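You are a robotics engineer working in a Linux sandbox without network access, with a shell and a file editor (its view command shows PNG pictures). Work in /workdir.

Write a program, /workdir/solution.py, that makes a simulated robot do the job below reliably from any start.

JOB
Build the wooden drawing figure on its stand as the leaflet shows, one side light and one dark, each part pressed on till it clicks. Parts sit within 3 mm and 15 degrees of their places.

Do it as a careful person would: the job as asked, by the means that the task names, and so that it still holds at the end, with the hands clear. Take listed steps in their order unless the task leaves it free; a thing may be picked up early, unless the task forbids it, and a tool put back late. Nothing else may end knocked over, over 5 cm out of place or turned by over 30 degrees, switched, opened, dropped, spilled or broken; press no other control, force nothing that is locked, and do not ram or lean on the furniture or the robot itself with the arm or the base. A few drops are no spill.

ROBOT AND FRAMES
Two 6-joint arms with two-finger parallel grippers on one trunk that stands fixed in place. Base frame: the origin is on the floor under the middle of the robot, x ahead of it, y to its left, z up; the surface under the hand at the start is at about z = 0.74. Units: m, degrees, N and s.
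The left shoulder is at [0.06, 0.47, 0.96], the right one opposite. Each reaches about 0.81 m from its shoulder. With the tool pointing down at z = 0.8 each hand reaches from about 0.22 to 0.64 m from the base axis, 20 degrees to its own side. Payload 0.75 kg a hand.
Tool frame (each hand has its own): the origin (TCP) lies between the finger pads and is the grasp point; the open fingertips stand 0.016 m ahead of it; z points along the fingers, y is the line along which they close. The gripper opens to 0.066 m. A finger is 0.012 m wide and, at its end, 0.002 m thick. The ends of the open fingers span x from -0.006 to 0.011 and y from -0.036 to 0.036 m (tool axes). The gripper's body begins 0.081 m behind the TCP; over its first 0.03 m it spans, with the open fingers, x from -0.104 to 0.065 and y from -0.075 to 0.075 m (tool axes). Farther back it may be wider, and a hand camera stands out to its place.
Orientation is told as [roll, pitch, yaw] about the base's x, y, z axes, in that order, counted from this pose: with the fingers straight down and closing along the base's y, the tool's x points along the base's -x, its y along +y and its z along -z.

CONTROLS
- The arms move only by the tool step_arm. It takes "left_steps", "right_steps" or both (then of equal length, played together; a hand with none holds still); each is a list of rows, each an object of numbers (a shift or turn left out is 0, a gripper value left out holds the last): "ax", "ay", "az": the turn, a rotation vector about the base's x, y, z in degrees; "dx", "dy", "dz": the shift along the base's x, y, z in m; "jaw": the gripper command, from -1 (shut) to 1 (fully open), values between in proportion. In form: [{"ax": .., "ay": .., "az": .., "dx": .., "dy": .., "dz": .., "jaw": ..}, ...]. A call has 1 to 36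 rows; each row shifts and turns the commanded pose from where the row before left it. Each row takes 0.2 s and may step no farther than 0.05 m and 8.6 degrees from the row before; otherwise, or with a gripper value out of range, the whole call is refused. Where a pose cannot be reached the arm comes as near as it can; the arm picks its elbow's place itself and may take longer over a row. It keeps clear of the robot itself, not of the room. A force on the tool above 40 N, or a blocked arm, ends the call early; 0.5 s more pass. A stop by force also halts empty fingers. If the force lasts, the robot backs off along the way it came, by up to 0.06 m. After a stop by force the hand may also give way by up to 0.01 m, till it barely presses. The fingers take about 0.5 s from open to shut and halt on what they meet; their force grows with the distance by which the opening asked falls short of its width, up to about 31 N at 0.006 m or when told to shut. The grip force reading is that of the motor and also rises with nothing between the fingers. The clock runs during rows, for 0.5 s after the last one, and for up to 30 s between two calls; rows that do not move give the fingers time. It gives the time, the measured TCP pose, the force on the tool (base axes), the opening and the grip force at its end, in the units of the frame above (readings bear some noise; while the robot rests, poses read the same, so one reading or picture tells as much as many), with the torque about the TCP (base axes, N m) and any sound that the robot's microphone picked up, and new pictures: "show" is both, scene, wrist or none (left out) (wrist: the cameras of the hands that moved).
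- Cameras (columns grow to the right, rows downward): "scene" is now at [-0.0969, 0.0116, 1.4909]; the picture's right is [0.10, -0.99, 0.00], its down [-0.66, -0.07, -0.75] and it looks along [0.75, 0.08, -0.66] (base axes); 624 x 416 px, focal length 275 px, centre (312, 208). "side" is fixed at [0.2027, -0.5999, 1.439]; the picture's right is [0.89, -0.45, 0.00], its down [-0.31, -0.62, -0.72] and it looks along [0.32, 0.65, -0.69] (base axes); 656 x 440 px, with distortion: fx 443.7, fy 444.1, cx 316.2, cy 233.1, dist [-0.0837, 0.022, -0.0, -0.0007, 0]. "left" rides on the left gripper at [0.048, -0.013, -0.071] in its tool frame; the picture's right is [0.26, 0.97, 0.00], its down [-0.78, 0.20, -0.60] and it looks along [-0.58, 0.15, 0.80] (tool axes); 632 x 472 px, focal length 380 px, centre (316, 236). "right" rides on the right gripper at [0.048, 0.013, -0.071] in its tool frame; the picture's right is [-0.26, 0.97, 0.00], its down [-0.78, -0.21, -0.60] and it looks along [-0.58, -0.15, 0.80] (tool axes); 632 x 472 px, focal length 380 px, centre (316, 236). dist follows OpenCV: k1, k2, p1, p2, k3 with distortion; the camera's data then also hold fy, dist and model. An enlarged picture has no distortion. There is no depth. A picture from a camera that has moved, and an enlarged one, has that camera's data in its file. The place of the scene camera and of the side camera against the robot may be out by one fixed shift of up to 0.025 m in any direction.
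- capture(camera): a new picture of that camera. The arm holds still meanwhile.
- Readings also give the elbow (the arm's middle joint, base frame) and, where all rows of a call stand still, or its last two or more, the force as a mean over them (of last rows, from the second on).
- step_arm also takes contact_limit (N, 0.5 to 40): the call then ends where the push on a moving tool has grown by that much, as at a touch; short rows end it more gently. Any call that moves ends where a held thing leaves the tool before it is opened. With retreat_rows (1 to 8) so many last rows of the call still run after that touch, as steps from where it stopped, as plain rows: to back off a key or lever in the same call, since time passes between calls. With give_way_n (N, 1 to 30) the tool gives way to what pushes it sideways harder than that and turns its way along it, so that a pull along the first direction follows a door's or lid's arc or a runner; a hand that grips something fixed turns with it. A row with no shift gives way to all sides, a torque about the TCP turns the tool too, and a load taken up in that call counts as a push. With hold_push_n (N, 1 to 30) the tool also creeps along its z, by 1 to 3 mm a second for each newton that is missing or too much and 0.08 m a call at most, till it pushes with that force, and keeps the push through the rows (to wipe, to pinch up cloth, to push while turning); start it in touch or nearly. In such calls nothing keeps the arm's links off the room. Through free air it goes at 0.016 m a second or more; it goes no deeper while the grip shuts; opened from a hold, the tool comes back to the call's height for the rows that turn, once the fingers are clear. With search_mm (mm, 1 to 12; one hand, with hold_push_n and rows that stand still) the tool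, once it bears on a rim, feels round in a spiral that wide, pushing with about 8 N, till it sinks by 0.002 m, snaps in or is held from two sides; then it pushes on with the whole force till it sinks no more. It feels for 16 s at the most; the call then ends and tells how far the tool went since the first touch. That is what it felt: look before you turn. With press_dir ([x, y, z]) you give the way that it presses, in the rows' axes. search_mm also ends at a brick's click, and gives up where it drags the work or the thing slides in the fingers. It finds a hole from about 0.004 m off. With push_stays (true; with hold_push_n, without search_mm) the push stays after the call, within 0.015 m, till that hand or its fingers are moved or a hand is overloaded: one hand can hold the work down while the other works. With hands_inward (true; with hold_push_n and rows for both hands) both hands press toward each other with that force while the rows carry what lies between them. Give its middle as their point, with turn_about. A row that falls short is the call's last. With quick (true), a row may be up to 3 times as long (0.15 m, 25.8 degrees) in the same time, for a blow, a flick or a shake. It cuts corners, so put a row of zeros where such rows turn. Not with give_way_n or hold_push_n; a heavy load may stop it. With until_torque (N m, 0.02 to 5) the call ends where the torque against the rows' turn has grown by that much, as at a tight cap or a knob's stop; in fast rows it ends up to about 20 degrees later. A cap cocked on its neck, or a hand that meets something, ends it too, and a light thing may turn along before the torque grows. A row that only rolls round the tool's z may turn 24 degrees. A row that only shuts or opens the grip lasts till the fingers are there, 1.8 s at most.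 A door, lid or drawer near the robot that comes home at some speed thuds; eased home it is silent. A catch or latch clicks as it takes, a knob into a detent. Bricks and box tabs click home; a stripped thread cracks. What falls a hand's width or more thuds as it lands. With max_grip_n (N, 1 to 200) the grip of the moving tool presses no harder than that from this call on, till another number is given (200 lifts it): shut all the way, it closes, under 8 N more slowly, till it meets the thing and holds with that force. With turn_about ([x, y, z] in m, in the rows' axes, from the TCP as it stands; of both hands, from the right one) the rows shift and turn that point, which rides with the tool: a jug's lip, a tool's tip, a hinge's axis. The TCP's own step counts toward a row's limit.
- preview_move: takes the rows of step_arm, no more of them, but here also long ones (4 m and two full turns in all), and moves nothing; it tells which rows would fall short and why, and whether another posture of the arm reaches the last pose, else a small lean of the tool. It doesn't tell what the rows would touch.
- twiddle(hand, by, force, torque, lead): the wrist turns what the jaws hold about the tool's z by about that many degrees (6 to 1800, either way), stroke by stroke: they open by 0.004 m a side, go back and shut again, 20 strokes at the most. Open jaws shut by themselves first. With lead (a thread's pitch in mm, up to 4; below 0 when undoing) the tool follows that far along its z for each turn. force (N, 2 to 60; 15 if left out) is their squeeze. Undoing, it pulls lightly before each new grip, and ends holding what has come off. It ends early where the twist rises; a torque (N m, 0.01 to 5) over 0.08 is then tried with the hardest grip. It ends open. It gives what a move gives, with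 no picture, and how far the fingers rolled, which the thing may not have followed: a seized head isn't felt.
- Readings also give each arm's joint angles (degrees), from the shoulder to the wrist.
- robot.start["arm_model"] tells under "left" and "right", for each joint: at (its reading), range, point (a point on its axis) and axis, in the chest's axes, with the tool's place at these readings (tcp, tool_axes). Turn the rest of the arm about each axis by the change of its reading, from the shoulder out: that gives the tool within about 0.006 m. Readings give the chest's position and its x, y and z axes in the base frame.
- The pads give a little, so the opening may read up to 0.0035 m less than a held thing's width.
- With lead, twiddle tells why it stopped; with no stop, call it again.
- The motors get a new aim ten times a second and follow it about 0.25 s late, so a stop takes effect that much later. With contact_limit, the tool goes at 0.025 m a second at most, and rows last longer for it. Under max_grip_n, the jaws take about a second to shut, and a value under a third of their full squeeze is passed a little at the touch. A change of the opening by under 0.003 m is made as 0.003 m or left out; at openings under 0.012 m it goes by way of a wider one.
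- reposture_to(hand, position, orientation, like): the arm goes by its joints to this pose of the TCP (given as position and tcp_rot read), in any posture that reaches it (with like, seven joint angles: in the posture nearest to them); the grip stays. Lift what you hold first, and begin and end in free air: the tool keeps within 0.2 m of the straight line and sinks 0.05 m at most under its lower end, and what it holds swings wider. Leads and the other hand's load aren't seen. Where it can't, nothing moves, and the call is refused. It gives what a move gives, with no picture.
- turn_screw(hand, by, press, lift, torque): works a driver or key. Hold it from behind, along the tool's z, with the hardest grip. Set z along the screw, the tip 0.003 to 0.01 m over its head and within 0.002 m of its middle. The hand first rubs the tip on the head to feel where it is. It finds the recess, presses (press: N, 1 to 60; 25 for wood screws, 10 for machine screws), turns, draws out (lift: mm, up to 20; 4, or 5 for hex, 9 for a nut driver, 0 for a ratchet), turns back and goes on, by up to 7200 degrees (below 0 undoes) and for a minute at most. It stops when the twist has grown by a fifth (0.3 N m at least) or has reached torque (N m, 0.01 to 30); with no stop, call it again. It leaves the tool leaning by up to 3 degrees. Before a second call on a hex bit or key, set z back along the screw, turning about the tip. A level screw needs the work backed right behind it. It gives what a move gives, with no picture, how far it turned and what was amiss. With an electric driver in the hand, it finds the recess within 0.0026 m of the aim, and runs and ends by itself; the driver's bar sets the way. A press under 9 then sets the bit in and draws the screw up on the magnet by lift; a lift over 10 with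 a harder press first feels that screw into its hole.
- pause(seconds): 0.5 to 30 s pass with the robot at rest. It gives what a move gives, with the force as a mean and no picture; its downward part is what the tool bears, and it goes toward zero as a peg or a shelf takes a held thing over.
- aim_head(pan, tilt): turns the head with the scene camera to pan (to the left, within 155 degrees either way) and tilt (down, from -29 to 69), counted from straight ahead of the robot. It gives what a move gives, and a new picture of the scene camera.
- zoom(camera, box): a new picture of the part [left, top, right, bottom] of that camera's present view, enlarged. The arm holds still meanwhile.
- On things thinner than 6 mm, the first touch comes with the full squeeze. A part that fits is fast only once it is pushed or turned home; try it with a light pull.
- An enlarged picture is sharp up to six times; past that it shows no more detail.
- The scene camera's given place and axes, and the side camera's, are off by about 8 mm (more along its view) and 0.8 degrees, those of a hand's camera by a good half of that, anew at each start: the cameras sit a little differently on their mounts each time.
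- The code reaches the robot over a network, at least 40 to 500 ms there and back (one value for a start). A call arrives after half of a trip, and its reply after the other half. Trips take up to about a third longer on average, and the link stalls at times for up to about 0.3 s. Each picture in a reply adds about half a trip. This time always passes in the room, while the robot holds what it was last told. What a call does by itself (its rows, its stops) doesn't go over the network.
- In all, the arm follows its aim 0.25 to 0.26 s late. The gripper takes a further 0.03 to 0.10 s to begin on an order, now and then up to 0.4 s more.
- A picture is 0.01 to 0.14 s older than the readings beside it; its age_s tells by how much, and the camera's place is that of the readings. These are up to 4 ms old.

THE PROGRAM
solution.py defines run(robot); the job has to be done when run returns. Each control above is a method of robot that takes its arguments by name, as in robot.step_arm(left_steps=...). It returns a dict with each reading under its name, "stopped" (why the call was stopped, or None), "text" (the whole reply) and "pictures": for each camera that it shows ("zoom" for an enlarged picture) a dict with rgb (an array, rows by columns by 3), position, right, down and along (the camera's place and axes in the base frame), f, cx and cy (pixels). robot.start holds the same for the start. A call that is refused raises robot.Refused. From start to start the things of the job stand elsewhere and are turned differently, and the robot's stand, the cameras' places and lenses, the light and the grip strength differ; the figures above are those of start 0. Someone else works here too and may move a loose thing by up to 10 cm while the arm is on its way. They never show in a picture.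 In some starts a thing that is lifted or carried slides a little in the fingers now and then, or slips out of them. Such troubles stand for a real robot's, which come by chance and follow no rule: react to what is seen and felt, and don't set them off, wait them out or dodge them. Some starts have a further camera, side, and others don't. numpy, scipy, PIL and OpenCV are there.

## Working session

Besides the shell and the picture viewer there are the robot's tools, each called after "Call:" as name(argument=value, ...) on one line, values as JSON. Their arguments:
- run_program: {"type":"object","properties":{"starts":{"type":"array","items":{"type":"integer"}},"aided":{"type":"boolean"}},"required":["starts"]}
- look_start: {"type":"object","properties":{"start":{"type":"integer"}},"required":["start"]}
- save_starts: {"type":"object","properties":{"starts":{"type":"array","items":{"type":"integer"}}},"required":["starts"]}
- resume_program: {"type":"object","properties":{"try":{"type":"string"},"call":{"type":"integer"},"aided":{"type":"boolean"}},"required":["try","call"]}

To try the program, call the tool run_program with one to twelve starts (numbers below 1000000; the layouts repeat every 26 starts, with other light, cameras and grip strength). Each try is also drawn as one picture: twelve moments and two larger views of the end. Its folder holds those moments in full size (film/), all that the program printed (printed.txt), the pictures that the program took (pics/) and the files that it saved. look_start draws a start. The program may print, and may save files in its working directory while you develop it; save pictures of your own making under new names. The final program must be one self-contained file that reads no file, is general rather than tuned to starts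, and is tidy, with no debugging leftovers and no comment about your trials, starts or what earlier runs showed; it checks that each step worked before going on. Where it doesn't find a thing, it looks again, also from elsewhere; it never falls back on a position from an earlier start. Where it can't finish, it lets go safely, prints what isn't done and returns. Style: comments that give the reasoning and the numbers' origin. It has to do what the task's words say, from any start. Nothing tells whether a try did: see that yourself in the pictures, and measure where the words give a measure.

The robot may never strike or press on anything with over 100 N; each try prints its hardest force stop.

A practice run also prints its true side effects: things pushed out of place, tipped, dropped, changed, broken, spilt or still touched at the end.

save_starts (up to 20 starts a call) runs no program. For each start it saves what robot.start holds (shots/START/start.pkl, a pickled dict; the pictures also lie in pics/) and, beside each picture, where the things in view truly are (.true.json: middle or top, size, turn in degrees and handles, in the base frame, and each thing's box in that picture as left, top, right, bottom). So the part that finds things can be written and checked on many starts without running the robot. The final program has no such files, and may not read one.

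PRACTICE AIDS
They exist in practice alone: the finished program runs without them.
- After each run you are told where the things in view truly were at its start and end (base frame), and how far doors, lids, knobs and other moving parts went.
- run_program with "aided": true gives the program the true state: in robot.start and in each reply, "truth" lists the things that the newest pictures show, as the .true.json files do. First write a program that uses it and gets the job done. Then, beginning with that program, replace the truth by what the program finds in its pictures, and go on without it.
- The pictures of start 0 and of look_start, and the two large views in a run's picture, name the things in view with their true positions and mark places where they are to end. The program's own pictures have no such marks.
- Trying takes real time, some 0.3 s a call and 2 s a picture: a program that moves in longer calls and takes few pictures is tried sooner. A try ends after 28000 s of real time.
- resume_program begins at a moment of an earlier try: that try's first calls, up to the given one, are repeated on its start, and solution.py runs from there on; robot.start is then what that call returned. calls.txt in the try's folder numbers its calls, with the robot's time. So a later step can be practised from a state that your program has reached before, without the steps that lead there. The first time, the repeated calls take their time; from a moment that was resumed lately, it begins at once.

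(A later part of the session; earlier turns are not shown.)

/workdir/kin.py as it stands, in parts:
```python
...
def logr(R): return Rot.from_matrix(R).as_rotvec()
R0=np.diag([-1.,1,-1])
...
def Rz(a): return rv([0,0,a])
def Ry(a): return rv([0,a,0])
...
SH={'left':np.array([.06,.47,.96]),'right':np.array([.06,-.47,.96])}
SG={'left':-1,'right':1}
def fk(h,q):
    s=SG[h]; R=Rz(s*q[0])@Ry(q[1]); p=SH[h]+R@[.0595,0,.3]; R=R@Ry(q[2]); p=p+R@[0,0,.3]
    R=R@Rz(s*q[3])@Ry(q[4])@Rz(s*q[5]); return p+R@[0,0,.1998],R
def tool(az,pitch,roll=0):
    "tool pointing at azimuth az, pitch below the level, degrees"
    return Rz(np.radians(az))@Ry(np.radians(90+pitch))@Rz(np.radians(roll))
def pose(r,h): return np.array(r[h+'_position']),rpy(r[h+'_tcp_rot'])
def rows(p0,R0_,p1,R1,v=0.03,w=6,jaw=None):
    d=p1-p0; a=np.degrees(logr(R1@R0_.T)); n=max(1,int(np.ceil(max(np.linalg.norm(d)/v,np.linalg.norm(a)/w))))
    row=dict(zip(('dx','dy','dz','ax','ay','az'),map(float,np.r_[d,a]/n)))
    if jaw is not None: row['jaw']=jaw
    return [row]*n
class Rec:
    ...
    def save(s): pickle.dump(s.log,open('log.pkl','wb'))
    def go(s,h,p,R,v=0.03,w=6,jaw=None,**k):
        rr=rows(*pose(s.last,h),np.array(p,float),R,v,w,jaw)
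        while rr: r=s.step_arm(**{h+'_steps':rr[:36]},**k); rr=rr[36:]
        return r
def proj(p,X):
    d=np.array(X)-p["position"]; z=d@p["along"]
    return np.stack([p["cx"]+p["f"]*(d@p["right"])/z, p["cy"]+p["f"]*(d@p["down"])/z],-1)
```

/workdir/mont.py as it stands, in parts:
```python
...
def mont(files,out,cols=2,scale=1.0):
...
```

Call:
run_program(starts=[4])

```text
start 4: the program ran to its end; ended at 65 s after 60 calls; force stops 0; side effects: none; picture: runs/006_start4/film.png
truly, at the start (base frame, m): weighted figure stand middle [0.462, 0.07, 0.83], turned -90.0 degrees; light foot middle [0.348, 0.091, 0.758], turned -30.0 degrees; light shin middle [0.276, 0.313, 0.749], turned 112.0 degrees; light thigh middle [0.461, 0.21, 0.759], turned 131.0 degrees; dark foot middle [0.364, -0.023, 0.758], turned -10.0 degrees; dark shin middle [0.358, -0.073, 0.757], turned 19.0 degrees; dark thigh middle [0.324, -0.189, 0.759], turned 162.0 degrees; hips middle [0.562, 0.096, 0.764], turned 89.0 degrees; chest middle [0.442, -0.283, 0.755], turned 171.0 degrees; head middle [0.527, 0.29, 0.772], turned -90.0 degrees; light upper arm middle [0.587, 0.017, 0.748], turned -50.0 degrees; light forearm middle [0.412, 0.322, 0.755], turned -14.0 degrees; light hand middle [0.349, 0.346, 0.755], turned 24.0 degrees; dark upper arm middle [0.428, -0.046, 0.757], turned -46.0 degrees; dark forearm middle [0.467, -0.099, 0.755], turned -2.0 degrees; dark hand middle [0.61, 0.095, 0.746], turned 132.0 degrees
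truly, at the end (base frame, m): weighted figure stand middle [0.462, 0.07, 0.83], turned -90.0 degrees; light foot middle [0.348, 0.091, 0.758], turned -30.0 degrees; light shin middle [0.276, 0.313, 0.749], turned 112.0 degrees; light thigh middle [0.461, 0.21, 0.759], turned 131.0 degrees; dark foot middle [0.364, -0.023, 0.758], turned -10.0 degrees; dark shin middle [0.358, -0.073, 0.757], turned 19.0 degrees; dark thigh middle [0.324, -0.189, 0.759], turned 162.0 degrees; hips middle [0.562, 0.096, 0.764], turned 89.0 degrees; chest middle [0.442, -0.283, 0.755], turned 171.0 degrees; head middle [0.527, 0.29, 0.772], turned -90.0 degrees; light upper arm middle [0.587, 0.017, 0.748], turned -50.0 degrees; light forearm middle [0.412, 0.322, 0.755], turned -14.0 degrees; light hand middle [0.349, 0.346, 0.755], turned 24.0 degrees; dark upper arm middle [0.428, -0.046, 0.757], turned -46.0 degrees; dark forearm middle [0.467, -0.099, 0.755], turned -2.0 degrees; dark hand middle [0.61, 0.095, 0.746], turned 132.0 degrees
[0.6 0.7 0.3] [ 0.2 -0.1  0.2] [-4.1, 4.8, 0.3] [40.0, 21.1, 0.0, 108.4, 89.5, 24.5, -107.2] 1.1
{'dy': 0.01} 1 -> [-0.4  2.7 -1.3] [-0.   0.1 -0.3] [8.7, -8.1, -3.0] [39.6, 21.0, 0.0, 108.8, 89.7, 25.0, -107.9] 0.9
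{'dy': -0.01} 1 -> [ 0.2 -2.3  1.8] [ 0.  -0.1  0.3] [-5.4, 6.2, -1.5] [39.9, 21.0, 0.0, 108.5, 89.4, 24.5, -107.1] 1.0
{'dz': 0.001} 1 -> [ 0.  -0.4  0.2] [ 0.1  0.  -0. ] [-3.9, 4.1, -2.6] [40.0, 21.0, 0.0, 108.4, 88.9, 24.5, -106.6] 1.0
{'dz': 0.001} 1 -> [0. 0. 0.] [-0.   0.  -0.1] [-3.4, 3.3, -3.5] [40.0, 21.0, 0.0, 108.3, 88.7, 24.5, -106.5] 0.9
{'dz': 0.001} 1 -> [-0.2  0.  -0.2] [0.1 0.1 0. ] [-2.1, 3.1, -3.1] [40.0, 21.0, 0.0, 108.3, 88.4, 24.5, -106.1] 1.0
{'dz': 0.001} 1 -> [ 0.5 -0.6  0.4] [0.  0.1 0.1] [-3.6, 3.1, -2.9] [40.0, 21.0, 0.0, 108.1, 87.7, 24.4, -105.2] 1.0
{'dz': 0.001} 1 -> [ 0.3 -0.2  0.7] [ 0.  -0.1 -0. ] [-1.2, 2.5, -2.5] [40.0, 21.0, 0.0, 108.0, 87.5, 24.4, -105.1] 0.9
{'dz': 0.001} 1 -> [-0.2  0.  -0.1] [ 0.1  0.  -0. ] [-0.9, 2.2, -4.4] [40.0, 21.0, 0.0, 108.0, 87.2, 24.4, -104.7] 1.0
{'dz': -0.001} 1 -> [ 0.3 -0.2  0.5] [-0.1  0.1  0. ] [0.7, 1.1, -2.8] [40.1, 21.0, 0.0, 107.9, 87.3, 24.4, -104.7] 1.0
{'dz': -0.001} 1 -> [ 0.  -0.3  0.3] [-0.1  0.   0.1] [-1.0, 1.5, -0.4] [40.1, 21.0, 0.0, 107.9, 87.4, 24.4, -104.7] 1.0
{'dz': -0.001} 1 -> [ 0.2 -0.3  0.4] [-0.1 -0.1 -0. ] [-1.0, 2.1, -1.5] [40.1, 21.0, 0.0, 107.9, 87.6, 24.4, -104.9] 0.9
{'dz': -0.001} 1 -> [0.4 0.  0.7] [-0.1 -0.2 -0.1] [-1.3, 1.0, 0.0] [40.1, 20.9, 0.0, 107.9, 88.1, 24.4, -105.5] 1.0
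{'dz': -0.001} 1 -> [ 0.6 -0.8  0.9] [-0.2 -0.3 -0.1] [1.6, -0.3, 1.5] [40.1, 20.9, 0.0, 107.8, 88.8, 24.4, -106.3] 1.0
{'dz': -0.001} 1 -> [ 0.2 -0.2  0.4] [-0.1 -0.1  0.1] [-0.1, 1.2, 1.8] [40.1, 20.9, 0.0, 107.8, 89.1, 24.4, -106.6] 1.0
{'dz': -0.001} 1 -> [0.1 0.1 0.2] [-0.1  0.  -0.1] [-1.8, 1.6, 2.6] [40.1, 20.9, 0.0, 107.8, 89.2, 24.4, -106.7] 1.0
{'dz': -0.001} 1 -> [ 0.2 -0.3  0.4] [-0.  -0.2  0. ] [0.0, 0.6, 2.1] [40.1, 20.9, 0.0, 107.8, 89.6, 24.4, -107.2] 0.9
{'dz': 0.005} 1 -> [-0.9  0.8 -1.4] [ 0.4  0.3 -0.2] [0.0, 0.1, -1.7] [40.1, 21.0, 0.0, 107.8, 88.4, 24.4, -106.1] 1.0
{'dz': -0.005} 1 -> [ 0.8 -1.   1.5] [-0.4 -0.3  0.2] [-1.5, 1.0, 3.2] [40.1, 21.0, 0.0, 107.8, 89.7, 24.4, -107.2] 1.0
{'dz': 0.01} 1 -> [-2.2  2.1 -3.9] [ 1.   1.  -0.2] [0.6, -0.9, -5.7] [40.1, 21.0, 0.0, 107.8, 86.4, 24.4, -103.8] 1.0
{'dz': -0.01} 1 -> [ 2.1 -2.1  4. ] [-1.  -1.1  0.1] [-0.1, -1.1, 1.6] [40.1, 20.9, 0.0, 107.8, 89.5, 24.4, -107.2] 1.0
real 65.49985122680664
```

```bash
cd /workdir; ls -la runs/006_start4; head -62 runs/006_start4/printed.txt | cut -c1-170
```

```text
total 4688
drwxr-xr-x  4 agent agent    4096 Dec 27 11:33 .
drwxr-xr-x 13 agent agent    4096 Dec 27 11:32 ..
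-rw-r--r--  1 agent agent    1127 Jan  1  1970 calls.txt
drwxr-xr-x  2 agent agent    4096 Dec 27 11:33 film
-rw-r--r--  1 agent agent 1210667 Jan  1  1970 film.png
-rw-r--r--  1 agent agent 3553351 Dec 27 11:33 log.pkl
drwxr-xr-x  2 agent agent    4096 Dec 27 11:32 pics
-rw-r--r--  1 agent agent    7677 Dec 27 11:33 printed.txt
-rw-r--r--  1 agent agent    2758 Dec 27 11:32 solution.py
time_s: 7.6
left_position: [0.4182, 0.0656, 0.9162]
left_tcp_rot: [-1.4, -54.5, -68.6]
left_force: [-7.8, 6.9, 3.1]
left_moment: [0.08, -0.02, 0.07]
left_finger_gap: 0.0659
left_grasp_force: 0.1
left_joint angles: [39.6, 20.4, 0.0, 108.5, 88.2, 24.6, -106.2]
left_elbow: [0.1839, 0.3677, 1.2201]
right_position: [0.1978, -0.4473, 1.1077]
right_tcp_rot: [1.2, -0.2, 0.0]
right_force: [1.6, 1.3, 0.6]
right_moment: [0.02, -0.12, -0.01]
right_finger_gap: 0.0659
right_grasp_force: 0.0
right_joint angles: [7.7, -40.7, 0.0, 115.0, 1.2, 105.4, 8.0]
right_elbow: [-0.0891, -0.49, 1.2261]
left joints allow a turn about the tool's z of: [70.0, -280.0]
chest position: [-0.0001, 0.0, 0.96]
chest axes: [[1.0, 0.0, 0.0], [0.0, 1.0, 0.0], [0.0, 0.0, 1.0]]
head pan, tilt: [7.8, 43.4]
[-0.0018  0.0056 -0.0038] [0.1821 0.9326 0.2567]
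{} 1 -> [ 0.2 -0.6  0. ] [-0.2  0.   0.1] [-6.7, 5.8, 4.0] [39.6, 20.5, 0.0, 108.4, 88.6, 24.6, -106.3] 1.0
{} 1 -> [ 0.  -0.3 -0.2] [-0.  -0.  -0.1] [-6.1, 5.8, 2.8] [39.6, 20.6, 0.0, 108.3, 88.7, 24.6, -106.4] 1.0
{} 1 -> [ 0.1 -0.1  0.1] [0. 0. 0.] [-6.2, 5.3, 2.4] [39.7, 20.6, 0.0, 108.3, 88.7, 24.6, -106.4] 0.9
{} 5 -> [ 0.3 -0.3  0.5] [ 0.   0.  -0.1] [-5.8, 5.6, 3.5] [39.7, 20.6, 0.0, 108.2, 88.7, 24.6, -106.4] 1.8
{'dx': 0.001} 1 -> [ 0.4 -0.5 -0.4] [ 0.  -0.1 -0. ] [-7.6, 5.8, 2.0] [39.7, 20.8, 0.0, 108.1, 88.6, 24.7, -106.4] 1.0
{'dx': 0.001} 1 -> [ 0.  -0.4 -0.1] [-0.1  0.  -0.1] [-6.9, 5.0, 1.6] [39.7, 20.8, 0.0, 108.0, 88.6, 24.7, -106.4] 1.0
{'dx': 0.001} 1 -> [ 0.1 -0.4 -0.4] [ 0.1 -0.  -0. ] [-7.9, 6.5, 2.3] [39.7, 20.9, 0.0, 107.9, 88.5, 24.8, -106.4] 0.9
{'dx': 0.001} 1 -> [ 1.4 -1.5  0.5] [-0.1 -0.1 -0.3] [-8.7, 6.3, 0.6] [39.7, 21.1, 0.0, 107.4, 87.9, 24.9, -106.0] 1.0
{'dx': 0.001} 1 -> [ 0.2 -0.1  0.1] [ 0.  -0.1  0.1] [-8.0, 5.4, 1.8] [39.7, 21.2, 0.0, 107.3, 87.9, 24.9, -106.0] 1.0
{'dx': 0.001} 1 -> [-0.3  0.1 -1. ] [ 0.1  0.1 -0.1] [-7.2, 5.8, 2.5] [39.7, 21.3, 0.0, 107.3, 87.8, 25.0, -105.9] 1.0
{'dx': -0.001} 1 -> [ 0.8 -0.2  0.1] [-0.1  0.   0. ] [-5.0, 4.0, 2.8] [39.6, 21.4, 0.0, 107.2, 87.8, 25.1, -105.9] 0.9
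{'dx': -0.001} 1 -> [0.5 0.  0.3] [-0.2  0.1  0.2] [-0.2, 0.6, 1.6] [39.6, 21.4, 0.0, 107.1, 88.1, 25.0, -105.9] 1.0
{'dx': -0.001} 1 -> [0. 0. 0.] [0.  0.  0.1] [-1.4, 1.0, 2.8] [39.6, 21.4, 0.0, 107.1, 88.1, 25.0, -105.9] 1.0
{'dx': -0.001} 1 -> [ 0.4 -0.1  0.7] [-0.1 -0.2  0. ] [3.2, -2.0, 1.6] [39.6, 21.4, 0.0, 107.1, 88.6, 24.9, -106.5] 0.9
{'dx': -0.001} 1 -> [ 0.2  0.1 -0.1] [-0.   0.1  0. ] [4.7, -3.1, 1.0] [39.6, 21.4, 0.0, 107.2, 88.7, 24.9, -106.5] 1.0
{'dx': -0.001} 1 -> [ 0.   0.1 -0.2] [0.  0.  0.1] [5.6, -3.9, 0.6] [39.6, 21.4, 0.0, 107.2, 88.9, 24.8, -106.7] 0.9
{'dx': -0.001} 1 -> [-0.4  0.4 -0.9] [0.1 0.1 0.1] [6.0, -3.9, 1.2] [39.6, 21.4, 0.0, 107.4, 89.2, 24.7, -106.9] 1.0
{'dx': -0.001} 1 -> [-1.3 -0.8 -0.8] [-0.   0.1  0. ] [6.9, -4.3, -0.6] [39.8, 21.4, 0.0, 107.6, 89.4, 24.6, -107.0] 1.0
{'dx': 0.005} 1 -> [-1.4  0.3 -0.9] [ 0.5 -0.1 -0.6] [-5.7, 4.3, 0.8] [39.8, 21.4, 0.0, 107.6, 88.5, 24.8, -106.6] 1.0
{'dx': -0.005} 1 -> [ 1.1 -0.1  0.7] [-0.4  0.1  0.5] [5.4, -4.0, -0.9] [39.8, 21.4, 0.0, 107.6, 89.2, 24.6, -106.8] 1.0
{'dx': 0.01} 1 -> [1.3 0.2 1.7] [ 0.2 -0.2 -0.5] [-8.6, 7.0, 1.9] [39.6, 21.4, 0.0, 107.1, 87.6, 25.1, -105.8] 0.9
{'dx': -0.01} 1 -> [-1.2  1.1 -3.5] [-0.1  0.3  0.5] [7.3, -5.2, -1.9] [39.6, 21.5, 0.0, 107.8, 89.5, 24.7, -107.3] 1.0
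{'dy': 0.001} 1 -> [-0.6  0.1 -0.6] [ 0.1  0.  -0. ] [8.4, -5.7, -2.5] [39.7, 21.5, 0.0, 107.9, 89.6, 24.7, -107.3] 1.0
{'dy': 0.001} 1 -> [-0.2  0.   0. ] [0. 0. 0.] [6.4, -5.2, -3.8] [39.7, 21.4, 0.0, 107.9, 89.5, 24.7, -107.3] 0.9
{'dy': 0.001} 1 -> [-0.6  0.3 -0.9] [0.1 0.1 0. ] [8.7, -6.5, -3.8] [39.7, 21.4, 0.0, 108.0, 89.5, 24.7, -107.3] 1.0
{'dy': 0.001} 1 -> [-1.3  0.7 -1. ] [ 0.1  0.2 -0.2] [8.6, -6.9, -4.0] [39.7, 21.4, 0.0, 108.3, 89.5, 24.8, -107.4] 1.0
{'dy': 0.001} 1 -> [-0.7  0.3 -0.5] [ 0.  -0.1 -0.1] [7.9, -8.4, -3.1] [39.7, 21.3, 0.0, 108.4, 89.6, 24.9, -107.6] 0.9
{'dy': 0.001} 1 -> [-0.7  0.2 -0.5] [ 0.  -0.1 -0. ] [8.4, -7.6, -3.8] [39.7, 21.3, 0.0, 108.6, 89.9, 24.9, -107.9] 1.0
{'dy': -0.001} 1 -> [-0.2  0.   0.5] [ 0.  -0.  -0.1] [7.1, -5.6, -4.2] [39.7, 21.2, 0.0, 108.6, 89.8, 24.9, -107.9] 1.0
{'dy': -0.001} 1 -> [-0.2  0.2 -0.2] [ 0.1 -0.  -0. ] [4.4, -3.3, -4.7] [39.7, 21.2, 0.0, 108.7, 89.6, 24.9, -107.8] 0.9
{'dy': -0.001} 1 -> [0.2 0.1 0.2] [-0.1  0.   0. ] [3.8, -2.9, -1.3] [39.7, 21.2, 0.0, 108.7, 89.6, 24.9, -107.8] 1.1
{'dy': -0.001} 1 -> [0.2 0.4 0.6] [ 0.  -0.1  0.1] [-0.7, 0.3, -3.2] [39.7, 21.2, 0.0, 108.7, 89.6, 24.9, -107.8] 0.9
{'dy': -0.001} 1 -> [0.4 0.2 0.1] [ 0.1 -0.   0.1] [0.3, 0.8, -3.2] [39.7, 21.1, 0.0, 108.6, 89.6, 24.7, -107.7] 1.0
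{'dy': -0.001} 1 -> [0. 0. 0.] [-0.   0.1  0.1] [-3.2, 3.4, -1.9] [39.7, 21.1, 0.0, 108.6, 89.5, 24.7, -107.4] 1.0
{'dy': -0.001} 1 -> [ 0.1 -0.5  0.4] [0. 0. 0.] [-4.5, 4.7, -2.5] [39.8, 21.1, 0.0, 108.5, 89.3, 24.6, -107.2] 1.1
{'dy': -0.001} 1 -> [-0.8 -1.6  0. ] [ 0.  -0.1 -0. ] [-4.3, 5.1, 0.2] [40.0, 21.1, 0.0, 108.5, 89.4, 24.4, -107.2] 1.0
{'dy': 0.005} 1 -> [-0.3 -0.5  0.6] [-0.3  0.1 -0.2] [3.3, -3.5, -1.1] [40.0, 21.1, 0.0, 108.4, 89.5, 24.7, -107.2] 1.0
{'dy': -0.005} 1 -> [0.6 0.7 0.3] [ 0.2 -0.1  0.2] [-4.1, 4.8, 0.3] [40.0, 21.1, 0.0, 108.4, 89.5, 24.5, -107.2] 1.1
{'dy': 0.01} 1 -> [-0.4  2.7 -1.3] [-0.   0.1 -0.3] [8.7, -8.1, -3.0] [39.6, 21.0, 0.0, 108.8, 89.7, 25.0, -107.9] 0.9
{'dy': -0.01} 1 -> [ 0.2 -2.3  1.8] [ 0.  -0.1  0.3] [-5.4, 6.2, -1.5] [39.9, 21.0, 0.0, 108.5, 89.4, 24.5, -107.1] 1.0
```

```bash
cd /workdir; cat >> kin.py <<'EOF'
LIM=np.radians([[-175,175],[-104,70],[2,178],[-175,175],[-105,126],[-175,175]])
def ik(h,p,R):
    "both wrist solutions"
    s=SG[h]; w=np.array(p)-R[:,2]*.1998-SH[h]; a=np.arctan2(w[1],w[0]); r=np.hypot(w[0],w[1]); d=np.hypot(r,w[2])
    L1=np.hypot(.0595,.3); L2=.3; b=np.arctan2(.0595,.3)
    c=(d*d-L1*L1-L2*L2)/(2*L1*L2)
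    if abs(c)>1: return []
    e=np.arccos(c); q1=np.arctan2(r,w[2])-np.arctan2(L2*np.sin(e),L1+L2*np.cos(e))-b; q2=e+b
    M=(Rz(a)@Ry(q1+q2)).T@R; q4=np.arccos(np.clip(M[2,2],-1,1)); out=[]
    for g in (1,-1):
        out.append(np.array([s*a,q1,q2,s*np.arctan2(g*M[1,2],g*M[0,2]),g*q4,s*np.arctan2(g*M[2,1],-g*M[2,0])]))
    return out
def jq(r,h): return np.radians(np.delete(r[h+'_joint angles'],2))
def jac(h,q):
    p,R=fk(h,q); J=np.zeros((6,6))
    for i in range(6):
        d=np.zeros(6); d[i]=1e-5; p1,R1=fk(h,q+d); J[:,i]=np.r_[p1-p,logr(R1@R.T)]/1e-5
    return J
def ikn(h,p,R,q):
    return min(ik(h,p,R),key=lambda x:np.abs(x-q).sum())
def jrow(h,qa,qb):
    return rows(*fk(h,qa),*fk(h,qb),v=9,w=999)[0]
EOF
cat > e2.py <<'EOF'
def run(robot):
    b=Rec(robot); out=[]
    for (pl,az,pi) in (([.42,.15,.92],-70,35),([.35,.25,.85],-40,90),([.42,.12,1.12],-90,20),([.6,.15,.85],-30,45)):
        q={}
        for h,s in (('left',1),('right',-1)):
            p=np.array(pl)*[1,s,1]; R=tool(az*s,pi)
            if s==1 and pl[2]<1: p[1]+=.12
            rot=Rot.from_matrix(R@R0.T).as_euler('xyz',degrees=True)
            b.go(h,p+[0,0,.05],R)
            r=b.reposture_to(hand=h,position=list(p),orientation=list(rot))
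            q[h]=ikn(h,p,R,jq(r,h)); print(h,np.degrees(q[h]),np.degrees(jq(r,h)-q[h]))
        sg=np.array([1,-1,1,1,-1,1])
        for d in [.4]*6+[0]+[-.4]*12+[0]+[.4]*9+[-3,3,-1.2]:
            k={}
            for h in q:
                qn=q[h]+np.radians(d)*sg; k[h+'_steps']=[jrow(h,q[h],qn),{},{}]; q[h]=qn
            r=b.step_arm(**k)
            out.append((dict(q),d,r))
    pickle.dump(out,open('fr.pkl','wb'))
EOF
cat kin.py e2.py > solution.py
```

```text
(no output)
```

Call:
run_program(starts=[7,8])

```text
start 7: the program ran to its end; ended at 190 s after 144 calls; force stops 0; side effects: none; picture: runs/007_start7/film.png
truly, at the start (base frame, m): weighted figure stand middle [0.462, -0.08, 0.83], turned -90.0 degrees; light foot middle [0.595, -0.125, 0.749], turned -37.0 degrees; light shin middle [0.44, 0.14, 0.757], turned -41.0 degrees; light thigh middle [0.344, 0.2, 0.759], turned 99.0 degrees; dark foot middle [0.34, -0.303, 0.758], turned 46.0 degrees; dark shin middle [0.457, -0.318, 0.757], turned -88.0 degrees; dark thigh middle [0.624, -0.265, 0.75], turned -148.0 degrees; hips middle [0.555, -0.022, 0.764], turned -96.0 degrees; chest middle [0.326, -0.438, 0.755], turned 173.0 degrees; head middle [0.527, 0.14, 0.772], turned -90.0 degrees; light upper arm middle [0.274, -0.191, 0.748], turned 173.0 degrees; light forearm middle [0.52, 0.19, 0.755], turned -11.0 degrees; light hand middle [0.606, 0.147, 0.746], turned -54.0 degrees; dark upper arm middle [0.464, -0.209, 0.757], turned 180.0 degrees; dark forearm middle [0.396, -0.306, 0.755], turned 60.0 degrees; dark hand middle [0.491, -0.348, 0.755], turned 151.0 degrees
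truly, at the end (base frame, m): weighted figure stand middle [0.462, -0.08, 0.83], turned -90.0 degrees; light foot middle [0.595, -0.125, 0.749], turned -37.0 degrees; light shin middle [0.44, 0.14, 0.757], turned -41.0 degrees; light thigh middle [0.344, 0.2, 0.759], turned 99.0 degrees; dark foot middle [0.34, -0.303, 0.758], turned 46.0 degrees; dark shin middle [0.457, -0.318, 0.757], turned -88.0 degrees; dark thigh middle [0.624, -0.265, 0.75], turned -148.0 degrees; hips middle [0.555, -0.022, 0.764], turned -96.0 degrees; chest middle [0.326, -0.438, 0.755], turned 173.0 degrees; head middle [0.527, 0.14, 0.772], turned -90.0 degrees; light upper arm middle [0.274, -0.191, 0.748], turned 173.0 degrees; light forearm middle [0.52, 0.19, 0.755], turned -11.0 degrees; light hand middle [0.606, 0.147, 0.746], turned -54.0 degrees; dark upper arm middle [0.464, -0.209, 0.757], turned 180.0 degrees; dark forearm middle [0.396, -0.306, 0.755], turned 60.0 degrees; dark hand middle [0.491, -0.348, 0.755], turned 151.0 degrees
left [   8.6414    7.5306  128.2533   80.6336   46.7719 -122.8622] [-0.4414  0.1694 -0.0533 -0.7336  0.1281  0.3622]
right [  28.6646   13.1978  119.6174   89.7114   32.7537 -116.429 ] [-0.3646  0.4022 -0.0174 -0.4114  0.4463 -0.071 ]
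left [ 19.0256   5.1928 127.5424   0.      47.2647 -20.9744] [-0.2256  0.2072 -0.0424 -0.      0.2353 -0.0256]
right [ 37.1847  13.8532 114.7623   0.      51.3845  -2.8153] [-0.2847  0.2468  0.0377 -0.2     0.0155 -0.3847]
left [ 24.2607   8.066   93.5387  73.2794  63.4475 -93.292 ] [-0.3607  0.534  -0.2387 -0.7794  0.3525  0.292 ]
right [ 24.2607   8.066   93.5387  73.2794  63.4475 -93.292 ] [-0.2607  0.434  -0.1387 -0.6794  0.2525  0.392 ]
left [ 17.2096  31.5605  98.5313  58.2533  10.6078 -66.9294] [ 0.1904  0.4395  0.0687  0.7467  0.2922 -0.9706]
right [30.8396 39.0752 84.0886 -2.8914 11.8539  3.4236] [ 0.0604  0.5248 -0.0886 -0.9086  0.7461  0.6764]

start 8: the program ran to its end; ended at 196 s after 144 calls; force stops 0; side effects: none; picture: runs/007_start8/film.png
truly, at the start (base frame, m): weighted figure stand middle [0.462, -0.03, 0.83], turned -90.0 degrees; light foot middle [0.314, -0.187, 0.757], turned -179.0 degrees; light shin middle [0.299, 0.116, 0.751], turned -129.0 degrees; light thigh middle [0.588, 0.242, 0.755], turned 43.0 degrees; dark foot middle [0.367, -0.14, 0.761], turned -90.0 degrees; dark shin middle [0.473, -0.182, 0.757], turned -74.0 degrees; dark thigh middle [0.539, -0.12, 0.759], turned -72.0 degrees; hips middle [0.581, -0.009, 0.756], turned -107.0 degrees; chest middle [0.307, 0.021, 0.76], turned -159.0 degrees; head middle [0.527, 0.19, 0.772], turned -90.0 degrees; light upper arm middle [0.443, 0.294, 0.748], turned 34.0 degrees; light forearm middle [0.53, 0.149, 0.755], turned -23.0 degrees; light hand middle [0.29, 0.238, 0.746], turned -171.0 degrees; dark upper arm middle [0.344, -0.105, 0.757], turned -82.0 degrees; dark forearm middle [0.404, -0.186, 0.755], turned 29.0 degrees; dark hand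 middle [0.576, -0.197, 0.751], turned -104.0 degrees
truly, at the end (base frame, m): weighted figure stand middle [0.462, -0.03, 0.83], turned -90.0 degrees; light foot middle [0.314, -0.187, 0.757], turned -179.0 degrees; light shin middle [0.299, 0.116, 0.751], turned -129.0 degrees; light thigh middle [0.588, 0.242, 0.755], turned 43.0 degrees; dark foot middle [0.367, -0.14, 0.761], turned -90.0 degrees; dark shin middle [0.473, -0.182, 0.757], turned -74.0 degrees; dark thigh middle [0.539, -0.12, 0.759], turned -72.0 degrees; hips middle [0.581, -0.009, 0.756], turned -107.0 degrees; chest middle [0.307, 0.021, 0.76], turned -159.0 degrees; head middle [0.527, 0.19, 0.772], turned -90.0 degrees; light upper arm middle [0.443, 0.294, 0.748], turned 34.0 degrees; light forearm middle [0.53, 0.149, 0.755], turned -23.0 degrees; light hand middle [0.29, 0.238, 0.746], turned -171.0 degrees; dark upper arm middle [0.344, -0.105, 0.757], turned -82.0 degrees; dark forearm middle [0.404, -0.186, 0.755], turned 29.0 degrees; dark hand middle [0.576, -0.197, 0.751], turned -104.0 degrees
left [   8.6414    7.5306  128.2533   80.6336   46.7719 -122.8622] [-0.3414  0.1694 -0.1533 -0.8336 -0.0719  0.5622]
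right [  28.6646   13.1978  119.6174   89.7114   32.7537 -116.429 ] [-0.1646  0.2022 -0.0174 -0.8114 -0.0537  0.929 ]
left [ 19.0256   5.1928 127.5424   0.      47.2647 -20.9744] [-0.2256  0.3072 -0.1424 -0.1     0.6353 -0.1256]
right [ 37.1847  13.8532 114.7623   0.      51.3845  -2.8153] [-0.1847  0.3468 -0.1623 -0.1     0.4155 -0.1847]
left [ 24.2607   8.066   93.5387  73.2794  63.4475 -93.292 ] [-0.4607  0.434   0.0613 -0.3794  0.2525 -0.008 ]
right [ 24.2607   8.066   93.5387  73.2794  63.4475 -93.292 ] [-0.0607  0.334   0.1613 -0.5794 -0.0475  0.292 ]
left [ 17.2096  31.5605  98.5313  58.2533  10.6078 -66.9294] [ 0.2904  0.3395  0.2687 -0.0533  0.0922 -0.2706]
right [30.8396 39.0752 84.0886 -2.8914 11.8539  3.4236] [-0.1396  0.3248  0.4114 -0.3086  0.1461  0.0764]
```

```bash
cd /workdir; python3 -c "import matplotlib" ; cat > plot.py <<'EOF'
import cv2,numpy as np
COL=[(200,0,0),(0,0,220),(0,150,0),(0,140,220),(160,0,160),(120,120,0),(0,0,0),(130,130,130)]
def panel(series,title='',w=300,h=220,lines=True,xl=None,yl=None):
    im=np.full((h,w,3),255,np.uint8)
    X=np.concatenate([np.asarray(s[0],float) for s in series]);Y=np.concatenate([np.asarray(s[1],float) for s in series])
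    x0,x1=xl or (X.min(),X.max()+1e-9);y0,y1=yl or (Y.min(),Y.max()+1e-9)
    f=lambda x,y:(int(8+(x-x0)/(x1-x0)*(w-16)),int(h-8-(y-y0)/(y1-y0)*(h-40)))
    cv2.line(im,f(x0,0),f(x1,0),(210,210,210));cv2.line(im,f(0,y0),f(0,y1),(210,210,210))
    for k,(x,y) in enumerate(series):
        P=[f(a,b) for a,b in zip(x,y)]
        for i,p in enumerate(P):
            cv2.circle(im,p,1,COL[k%8],-1)
            if lines and i: cv2.line(im,P[i-1],p,COL[k%8],1,cv2.LINE_AA)
    cv2.putText(im,title,(3,12),0,.4,(0,0,0));cv2.putText(im,'x %.3g..%.3g y %.3g..%.3g'%(x0,x1,y0,y1),(3,26),0,.4,(0,0,0))
    cv2.rectangle(im,(0,0),(w-1,h-1),(0,0,0)); return im
EOF
cat > a2.py <<'EOF'
from kin import *; from plot import *; from mont import mont
P=[]
for st,h in ((7,'left'),(7,'right'),(8,'left')):
    o=pickle.load(open(f'runs/007_start{st}/fr.pkl','rb')); n=len(o)//4
    qc=np.degrees([x[0][h] for x in o]); q=np.degrees([jq(x[2],h) for x in o])
    tau=np.array([jac(h,jq(x[2],h)).T@np.r_[x[2][h+'_force'],x[2][h+'_moment']] for x in o])
    for j in range(6):
        P.append(panel([(qc[k*n:k*n+n,j]-qc[k*n,j],(qc-q)[k*n:k*n+n,j]) for k in range(4)],f'{st}{h} j{j} err vs cmd',w=260))
    if h=='left':
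      for j in range(6):
        P.append(panel([((qc-q)[k*n:k*n+n,j],tau[k*n:k*n+n,j]) for k in range(4)],f'{st}{h} j{j} tau vs err',w=260,lines=False))
    print([np.round(np.polyfit(np.radians(qc-q)[:,j],tau[:,j],1),2) for j in range(6)])
mont(P,'v/a.png',6)
EOF
python3 a2.py
```

```text
[array([-189.52,   -0.03]), array([-86.34,  -0.96]), array([-190.77,   -1.49]), array([ 1.13, -0.06]), array([99.71, -0.07]), array([-2.51, -0.02])]
[array([-172.32,   -0.03]), array([-45.8 ,  -0.38]), array([-196.05,   -1.72]), array([-2.86, -0.02]), array([113.44,  -0.01]), array([-2.17, -0.01])]
[array([-154.16,   -0.07]), array([-72.2,  -0.7]), array([-200.13,   -1.42]), array([ 0.01, -0.04]), array([142.88,  -0.18]), array([-4.37, -0.01])]Traceback (most recent call last):
  File "<string>", line 1, in <module>
    import matplotlib
ModuleNotFoundError: No module named 'matplotlib'
```

View /workdir/v/a.png

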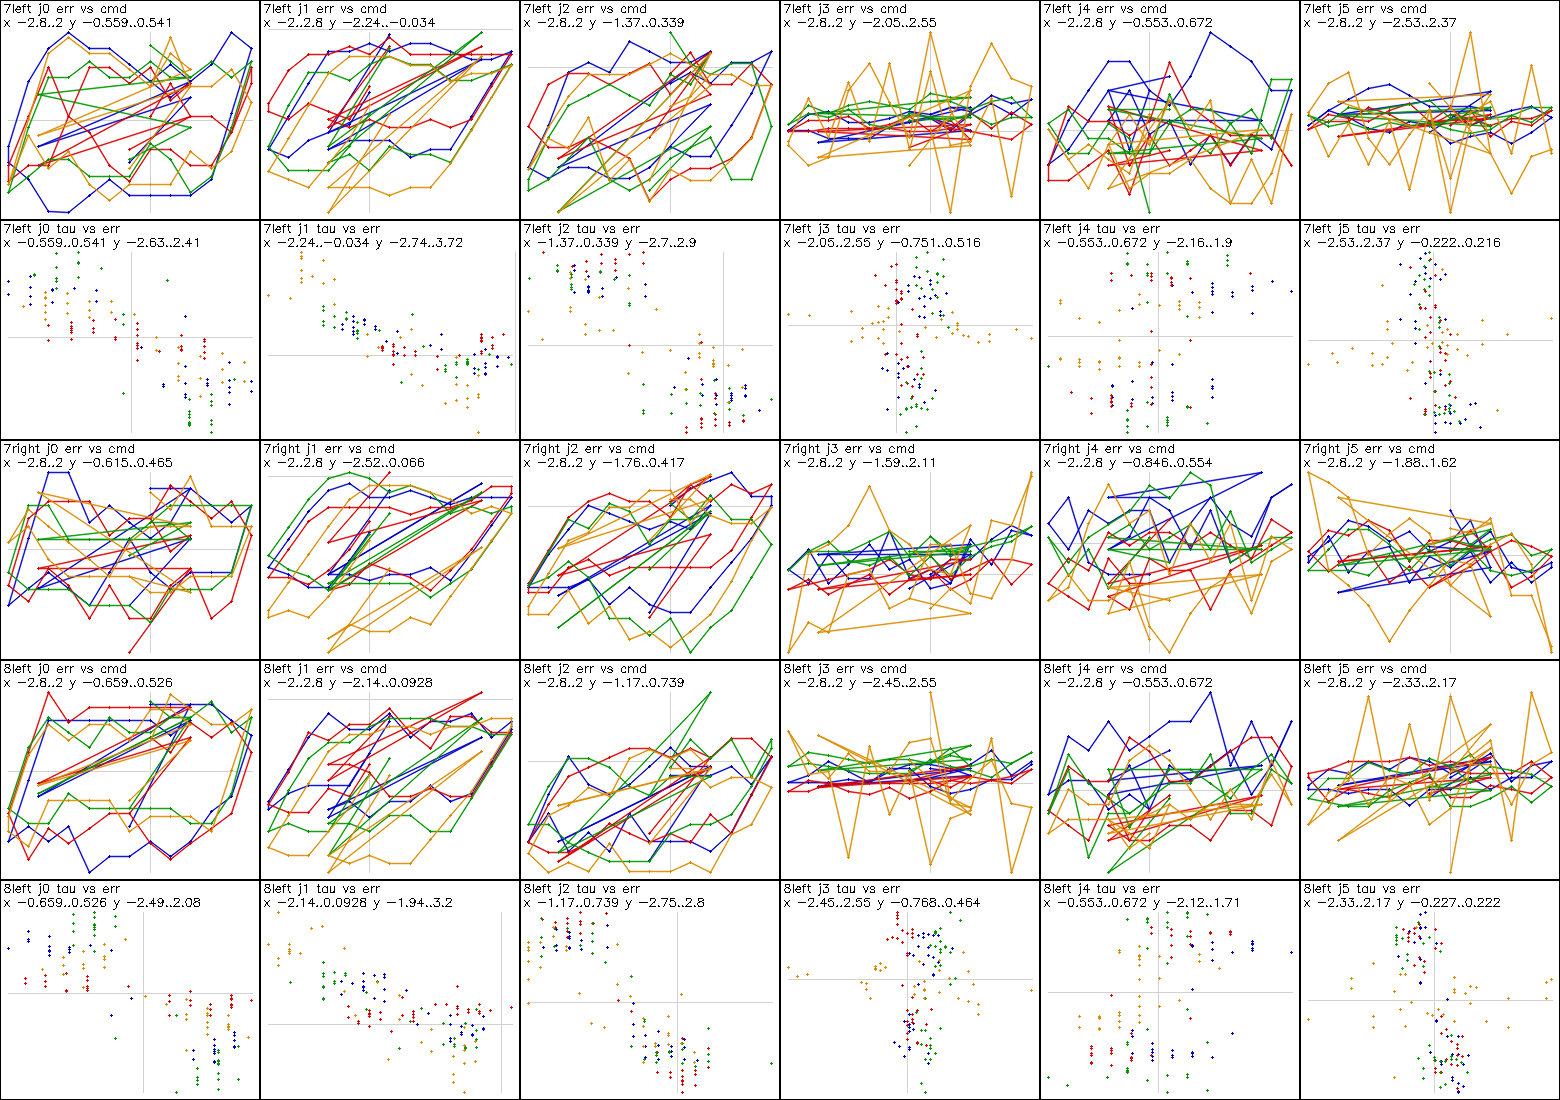

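```bash
cd /workdir; cat > a2.py <<'EOF'
from kin import *; from plot import *; from mont import mont
P=[]
st,h=7,'left'
o=pickle.load(open(f'runs/007_start{st}/fr.pkl','rb')); n=len(o)//4
for x in o[n:2*n]:
    r=x[2]; q=jq(r,h); J=jac(h,q); p,R=pose(r,h); pc,Rc=fk(h,x[0][h]); q2=ikn(h,p,R,q)
    print(x[1],np.round(np.degrees(x[0][h]-q),2),np.round(np.degrees(q2-q),2),np.round(J[:3,:3].T@r[h+'_force'],2),np.round(J[3:,3:].T@r[h+'_moment'],2))
print(r['text'])
EOF
python3 a2.py | cut -c1-180 | head -42
```

```text
0.4 [ 0.03 -0.71 -0.06  0.4  -0.04 -0.17] [-0.05  0.03 -0.02 -0.01 -0.1   0.06] [-0.38 -0.59 -1.59] [-0.16  0.08 -0.18]
0.4 [ 0.23 -1.11  0.14  0.1  -0.44  0.23] [-0.01 -0.   -0.03 -0.07 -0.08  0.05] [-0.3  -0.36 -2.39] [-0.11  0.04 -0.05]
0.4 [ 0.03 -1.01 -0.16  0.5  -0.14 -0.47] [-0.01 -0.   -0.    0.05 -0.12 -0.03] [-0.45  0.3  -2.29] [-0.14  0.01 -0.14]
0.4 [ 0.03 -0.91 -0.16  0.1  -0.24 -0.07] [-0.03 -0.   -0.05 -0.   -0.02  0.02] [-0.71 -0.09 -2.4 ] [-0.11  0.09 -0.09]
0.4 [-0.07 -1.11  0.04  0.5  -0.34 -0.17] [ 0.05 -0.07  0.04 -0.01 -0.07  0.1 ] [-0.22  0.41 -2.41] [-0.15 -0.08 -0.17]
0.4 [ 0.33 -1.01 -0.16  0.2  -0.34  0.23] [ 0.   -0.05  0.04  0.05 -0.14 -0.09] [-0.59 -0.1  -2.53] [-0.17  0.09 -0.17]
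0 [ 0.23 -0.91 -0.16  0.2  -0.24  0.23] [-0.07  0.03  0.07  0.05 -0.05 -0.06] [-0.46  0.09 -2.62] [-0.11  0.06 -0.11]
-0.4 [-0.07 -0.51 -0.66 -0.2   0.16  0.03] [ 0.    0.08 -0.05  0.01  0.01  0.05] [0.6  0.12 0.08] [-0.   -0.1   0.09]
-0.4 [-0.27 -0.31 -0.86 -0.1   0.06  0.03] [-0.02 -0.01  0.04  0.02 -0.06  0.07] [0.6  0.84 2.89] [ 0.16 -0.08  0.16]
-0.4 [-0.27 -0.31 -0.96  0.    0.06 -0.17] [ 0.03 -0.08 -0.02  0.03 -0.02  0.17] [0.43 0.6  2.67] [ 0.13 -0.07  0.12]
-0.4 [-0.17 -0.21 -0.96  0.1  -0.04  0.03] [-0.02 -0.04  0.01  0.03 -0.08  0.07] [0.34 0.26 2.21] [0.03 0.09 0.08]
-0.4 [-0.17 -0.31 -1.06  0.    0.06  0.13] [-0.04 -0.04 -0.03 -0.04 -0.09  0.02] [0.53 0.71 2.52] [-0.   -0.08  0.05]
-0.4 [-0.37 -0.11 -1.26  0.    0.46 -0.17] [-0.06 -0.   -0.01  0.04 -0.13  0.02] [0.44 0.8  2.93] [ 0.09 -0.03  0.08]
-0.4 [-0.27 -0.31 -0.86  0.1   0.16 -0.17] [-0.01  0.03 -0.07  0.06  0.01 -0.  ] [0.21 0.57 2.6 ] [ 0.07 -0.04  0.01]
-0.4 [-0.07 -0.31 -0.76  0.1   0.06  0.13] [-0.03  0.01 -0.    0.05 -0.01  0.05] [-0.05  0.52  2.33] [ 0.01  0.   -0.07]
-0.4 [ 0.03 -0.31 -0.66  0.1  -0.04  0.33] [-0.06 -0.03  0.07  0.03 -0.03  0.1 ] [0.25 0.02 2.11] [0.08 0.05 0.02]
-0.4 [-0.27 -0.31 -0.76  0.1  -0.04 -0.07] [ 0.01  0.01 -0.    0.04 -0.08  0.03] [0.28 0.24 2.64] [ 0.07 -0.11  0.02]
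-0.4 [-0.27 -0.31 -0.76  0.   -0.04 -0.07] [-0.07  0.01 -0.02  0.04 -0.01 -0.06] [0.21 0.76 2.8 ] [ 0.   -0.13  0.06]
-0.4 [-0.37 -0.31 -0.56  0.   -0.24 -0.27] [-0.09 -0.01  0.05  0.03 -0.06 -0.02] [0.02 0.73 2.97] [ 0.11 -0.1   0.08]
0 [-0.27 -0.31 -0.56  0.   -0.24 -0.27] [-0.    0.02  0.01  0.03 -0.05 -0.03] [0.05 0.62 2.64] [ 0.09 -0.1   0.08]
0.4 [ 0.03 -0.71 -0.16  0.3  -0.04  0.13] [-0.04 -0.02  0.03  0.01 -0.05  0.09] [ 0.38 -0.09  0.02] [-0.07  0.07 -0.02]
0.4 [ 0.33 -1.11 -0.06  0.3  -0.04  0.03] [-0.03 -0.04  0.01 -0.   -0.01  0.05] [-0.7   0.23 -1.6 ] [-0.14 -0.08 -0.12]
0.4 [ 0.03 -1.21 -0.06  0.4  -0.24 -0.07] [-0.05 -0.04  0.02  0.02 -0.13  0.12] [ 0.02  0.16 -2.4 ] [-0.06  0.08 -0.05]
0.4 [ 0.33 -1.11 -0.16  0.1  -0.04  0.23] [ 0.05 -0.01  0.07  0.01 -0.05  0.06] [-0.26  0.5  -0.98] [ 0.01 -0.11 -0.03]
0.4 [ 0.33 -1.21 -0.06  0.2  -0.14  0.43] [-0.04  0.07 -0.08  0.06 -0.   -0.06] [-0.18  0.18 -2.6 ] [-0.13  0.09 -0.14]
0.4 [ 0.23 -1.21  0.04  0.4  -0.24 -0.07] [-0.    0.01  0.05  0.09 -0.05 -0.09] [ 0.    0.09 -2.49] [-0.06  0.09 -0.08]
0.4 [ 0.33 -1.11 -0.26  0.   -0.04  0.33] [ 0.    0.01  0.08 -0.02 -0.13  0.04] [-0.21 -0.03 -2.64] [-0.11  0.08 -0.1 ]
0.4 [ 0.13 -1.21 -0.06  0.3  -0.24 -0.17] [-0.01 -0.04  0.08  0.05 -0.07  0.01] [-0.56  0.26 -2.24] [-0.17  0.08 -0.17]
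0.4 [ 0.23 -1.11 -0.26 -0.2   0.16  0.13] [ 0.01 -0.08  0.02 -0.03 -0.02  0.06] [-0.36 -0.05 -2.75] [-0.06  0.05 -0.03]
-3 [-0.27 -0.21 -0.86  0.   -0.14 -0.47] [ 0.06 -0.06 -0.03 -0.    0.    0.07] [0.44 0.37 2.63] [ 0.17 -0.09  0.18]
3 [ 0.03 -1.21  0.14  0.2  -0.24  0.03] [-0.04  0.05 -0.01  0.01 -0.1  -0.04] [-0.31  0.2  -2.49] [-0.16  0.11 -0.16]
-1.2 [-0.17 -0.21 -0.66 -0.4  -0.14 -0.07] [ 0.02 -0.02  0.08 -0.06 -0.01  0.19] [0.36 0.74 2.91] [ 0.19 -0.09  0.2 ]
time_s: 95.0
left_position: [0.3437, 0.3702, 0.8462]
left_tcp_rot: [-0.6, 0.9, -39.7]
left_force: [-7.3, 1.3, 0.3]
left_mean force: [-6.33, 0.45, 0.5]
left_moment: [-0.09, -0.06, 0.2]
left_finger_gap: 0.0659
left_grasp_force: 0.1
left_joint angles: [19.2, 5.4, 0.0, 128.2, 0.4, 47.4, -20.9]
left_elbow: [0.1432, 0.4412, 1.2529]
```

```bash
cd /workdir; cat >> kin.py <<'EOF'
def eul(R): return list(Rot.from_matrix(R@R0.T).as_euler('xyz',degrees=True))
def zoomat(b,cam,p,X,half):
    u,v=proj(p,X); w=half*p['f']/((np.array(X)-p['position'])@p['along']); H,W=p['rgb'].shape[:2]
    return b.zoom(camera=cam,box=[max(0,u-w),max(0,v-w*H/W),min(W,u+w),min(H,v+w*H/W)])['pictures']['zoom']
EOF
cat > e3.py <<'EOF'
def run(robot):
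    b=Rec(robot); h='left'
    b.go('right',[.2,-.45,1.1],tool(0,90))
    X=np.array([.33,.0,1.12])
    p=b.aim_head(pan=0,tilt=40)['pictures']['scene']
    d=X-p['position']; d/=np.linalg.norm(d); z=np.array([0,-1.,0]); z=z-d*(z@d); z/=np.linalg.norm(z)
    Ra=np.c_[np.cross(d,z),d,z]
    if Ra[2,0]>0: Ra=Ra@Rz(np.pi)
    for R in (Ra,Ra@Rz(np.pi/2),Ra@Rz(-np.pi/2)):
        b.reposture_to(hand=h,position=list(X),orientation=eul(R))
        for jaw in (1,-.4):
            r=b.step_arm(left_steps=[{'jaw':jaw}]*4)
            zoomat(b,'scene',p,X+[0,.09,0],.19); zoomat(b,'scene',p,X+[0,.035,0],.07)
    b.reposture_to(hand=h,position=[.35,.3,.9],orientation=eul(tool(-40,80)))
    for jaw in (1,.3,-.2,-.5,-1):
        r=b.step_arm(left_steps=[{'jaw':jaw}]*4,show='wrist'); print(jaw,r['left_finger_gap'])
    def st(rows,**kw):
        p0,R=pose(b.last,h); t0=b.last['time_s']
        r=b.step_arm(left_steps=rows,**kw); p,R1=pose(r,h)
        print(np.round((p-p0)*1000,1),np.round(np.degrees(logr(R1@R.T)),1),r['left_force'],r['left_joint angles'],round(r['time_s']-t0,1))
    for name,rr,kw in (('tiny',[{'dx':1e-5}],{}),('tiny5',[{'dx':1e-5}]*5,{}),('.2mm',[{'dx':2e-4}],{}),('tinyrot',[{'az':1e-2}],{}),('therenback',[{'dx':1e-3},{'dx':-1e-3}],{}),('contact',[{'dx':1e-3},{'dx':-1e-3}],{'contact_limit':30})):
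        print(name)
        for i in range(5): st(rr,**kw)
    b.save()
EOF
cat kin.py e3.py > solution.py
```

```text
(no output)
```

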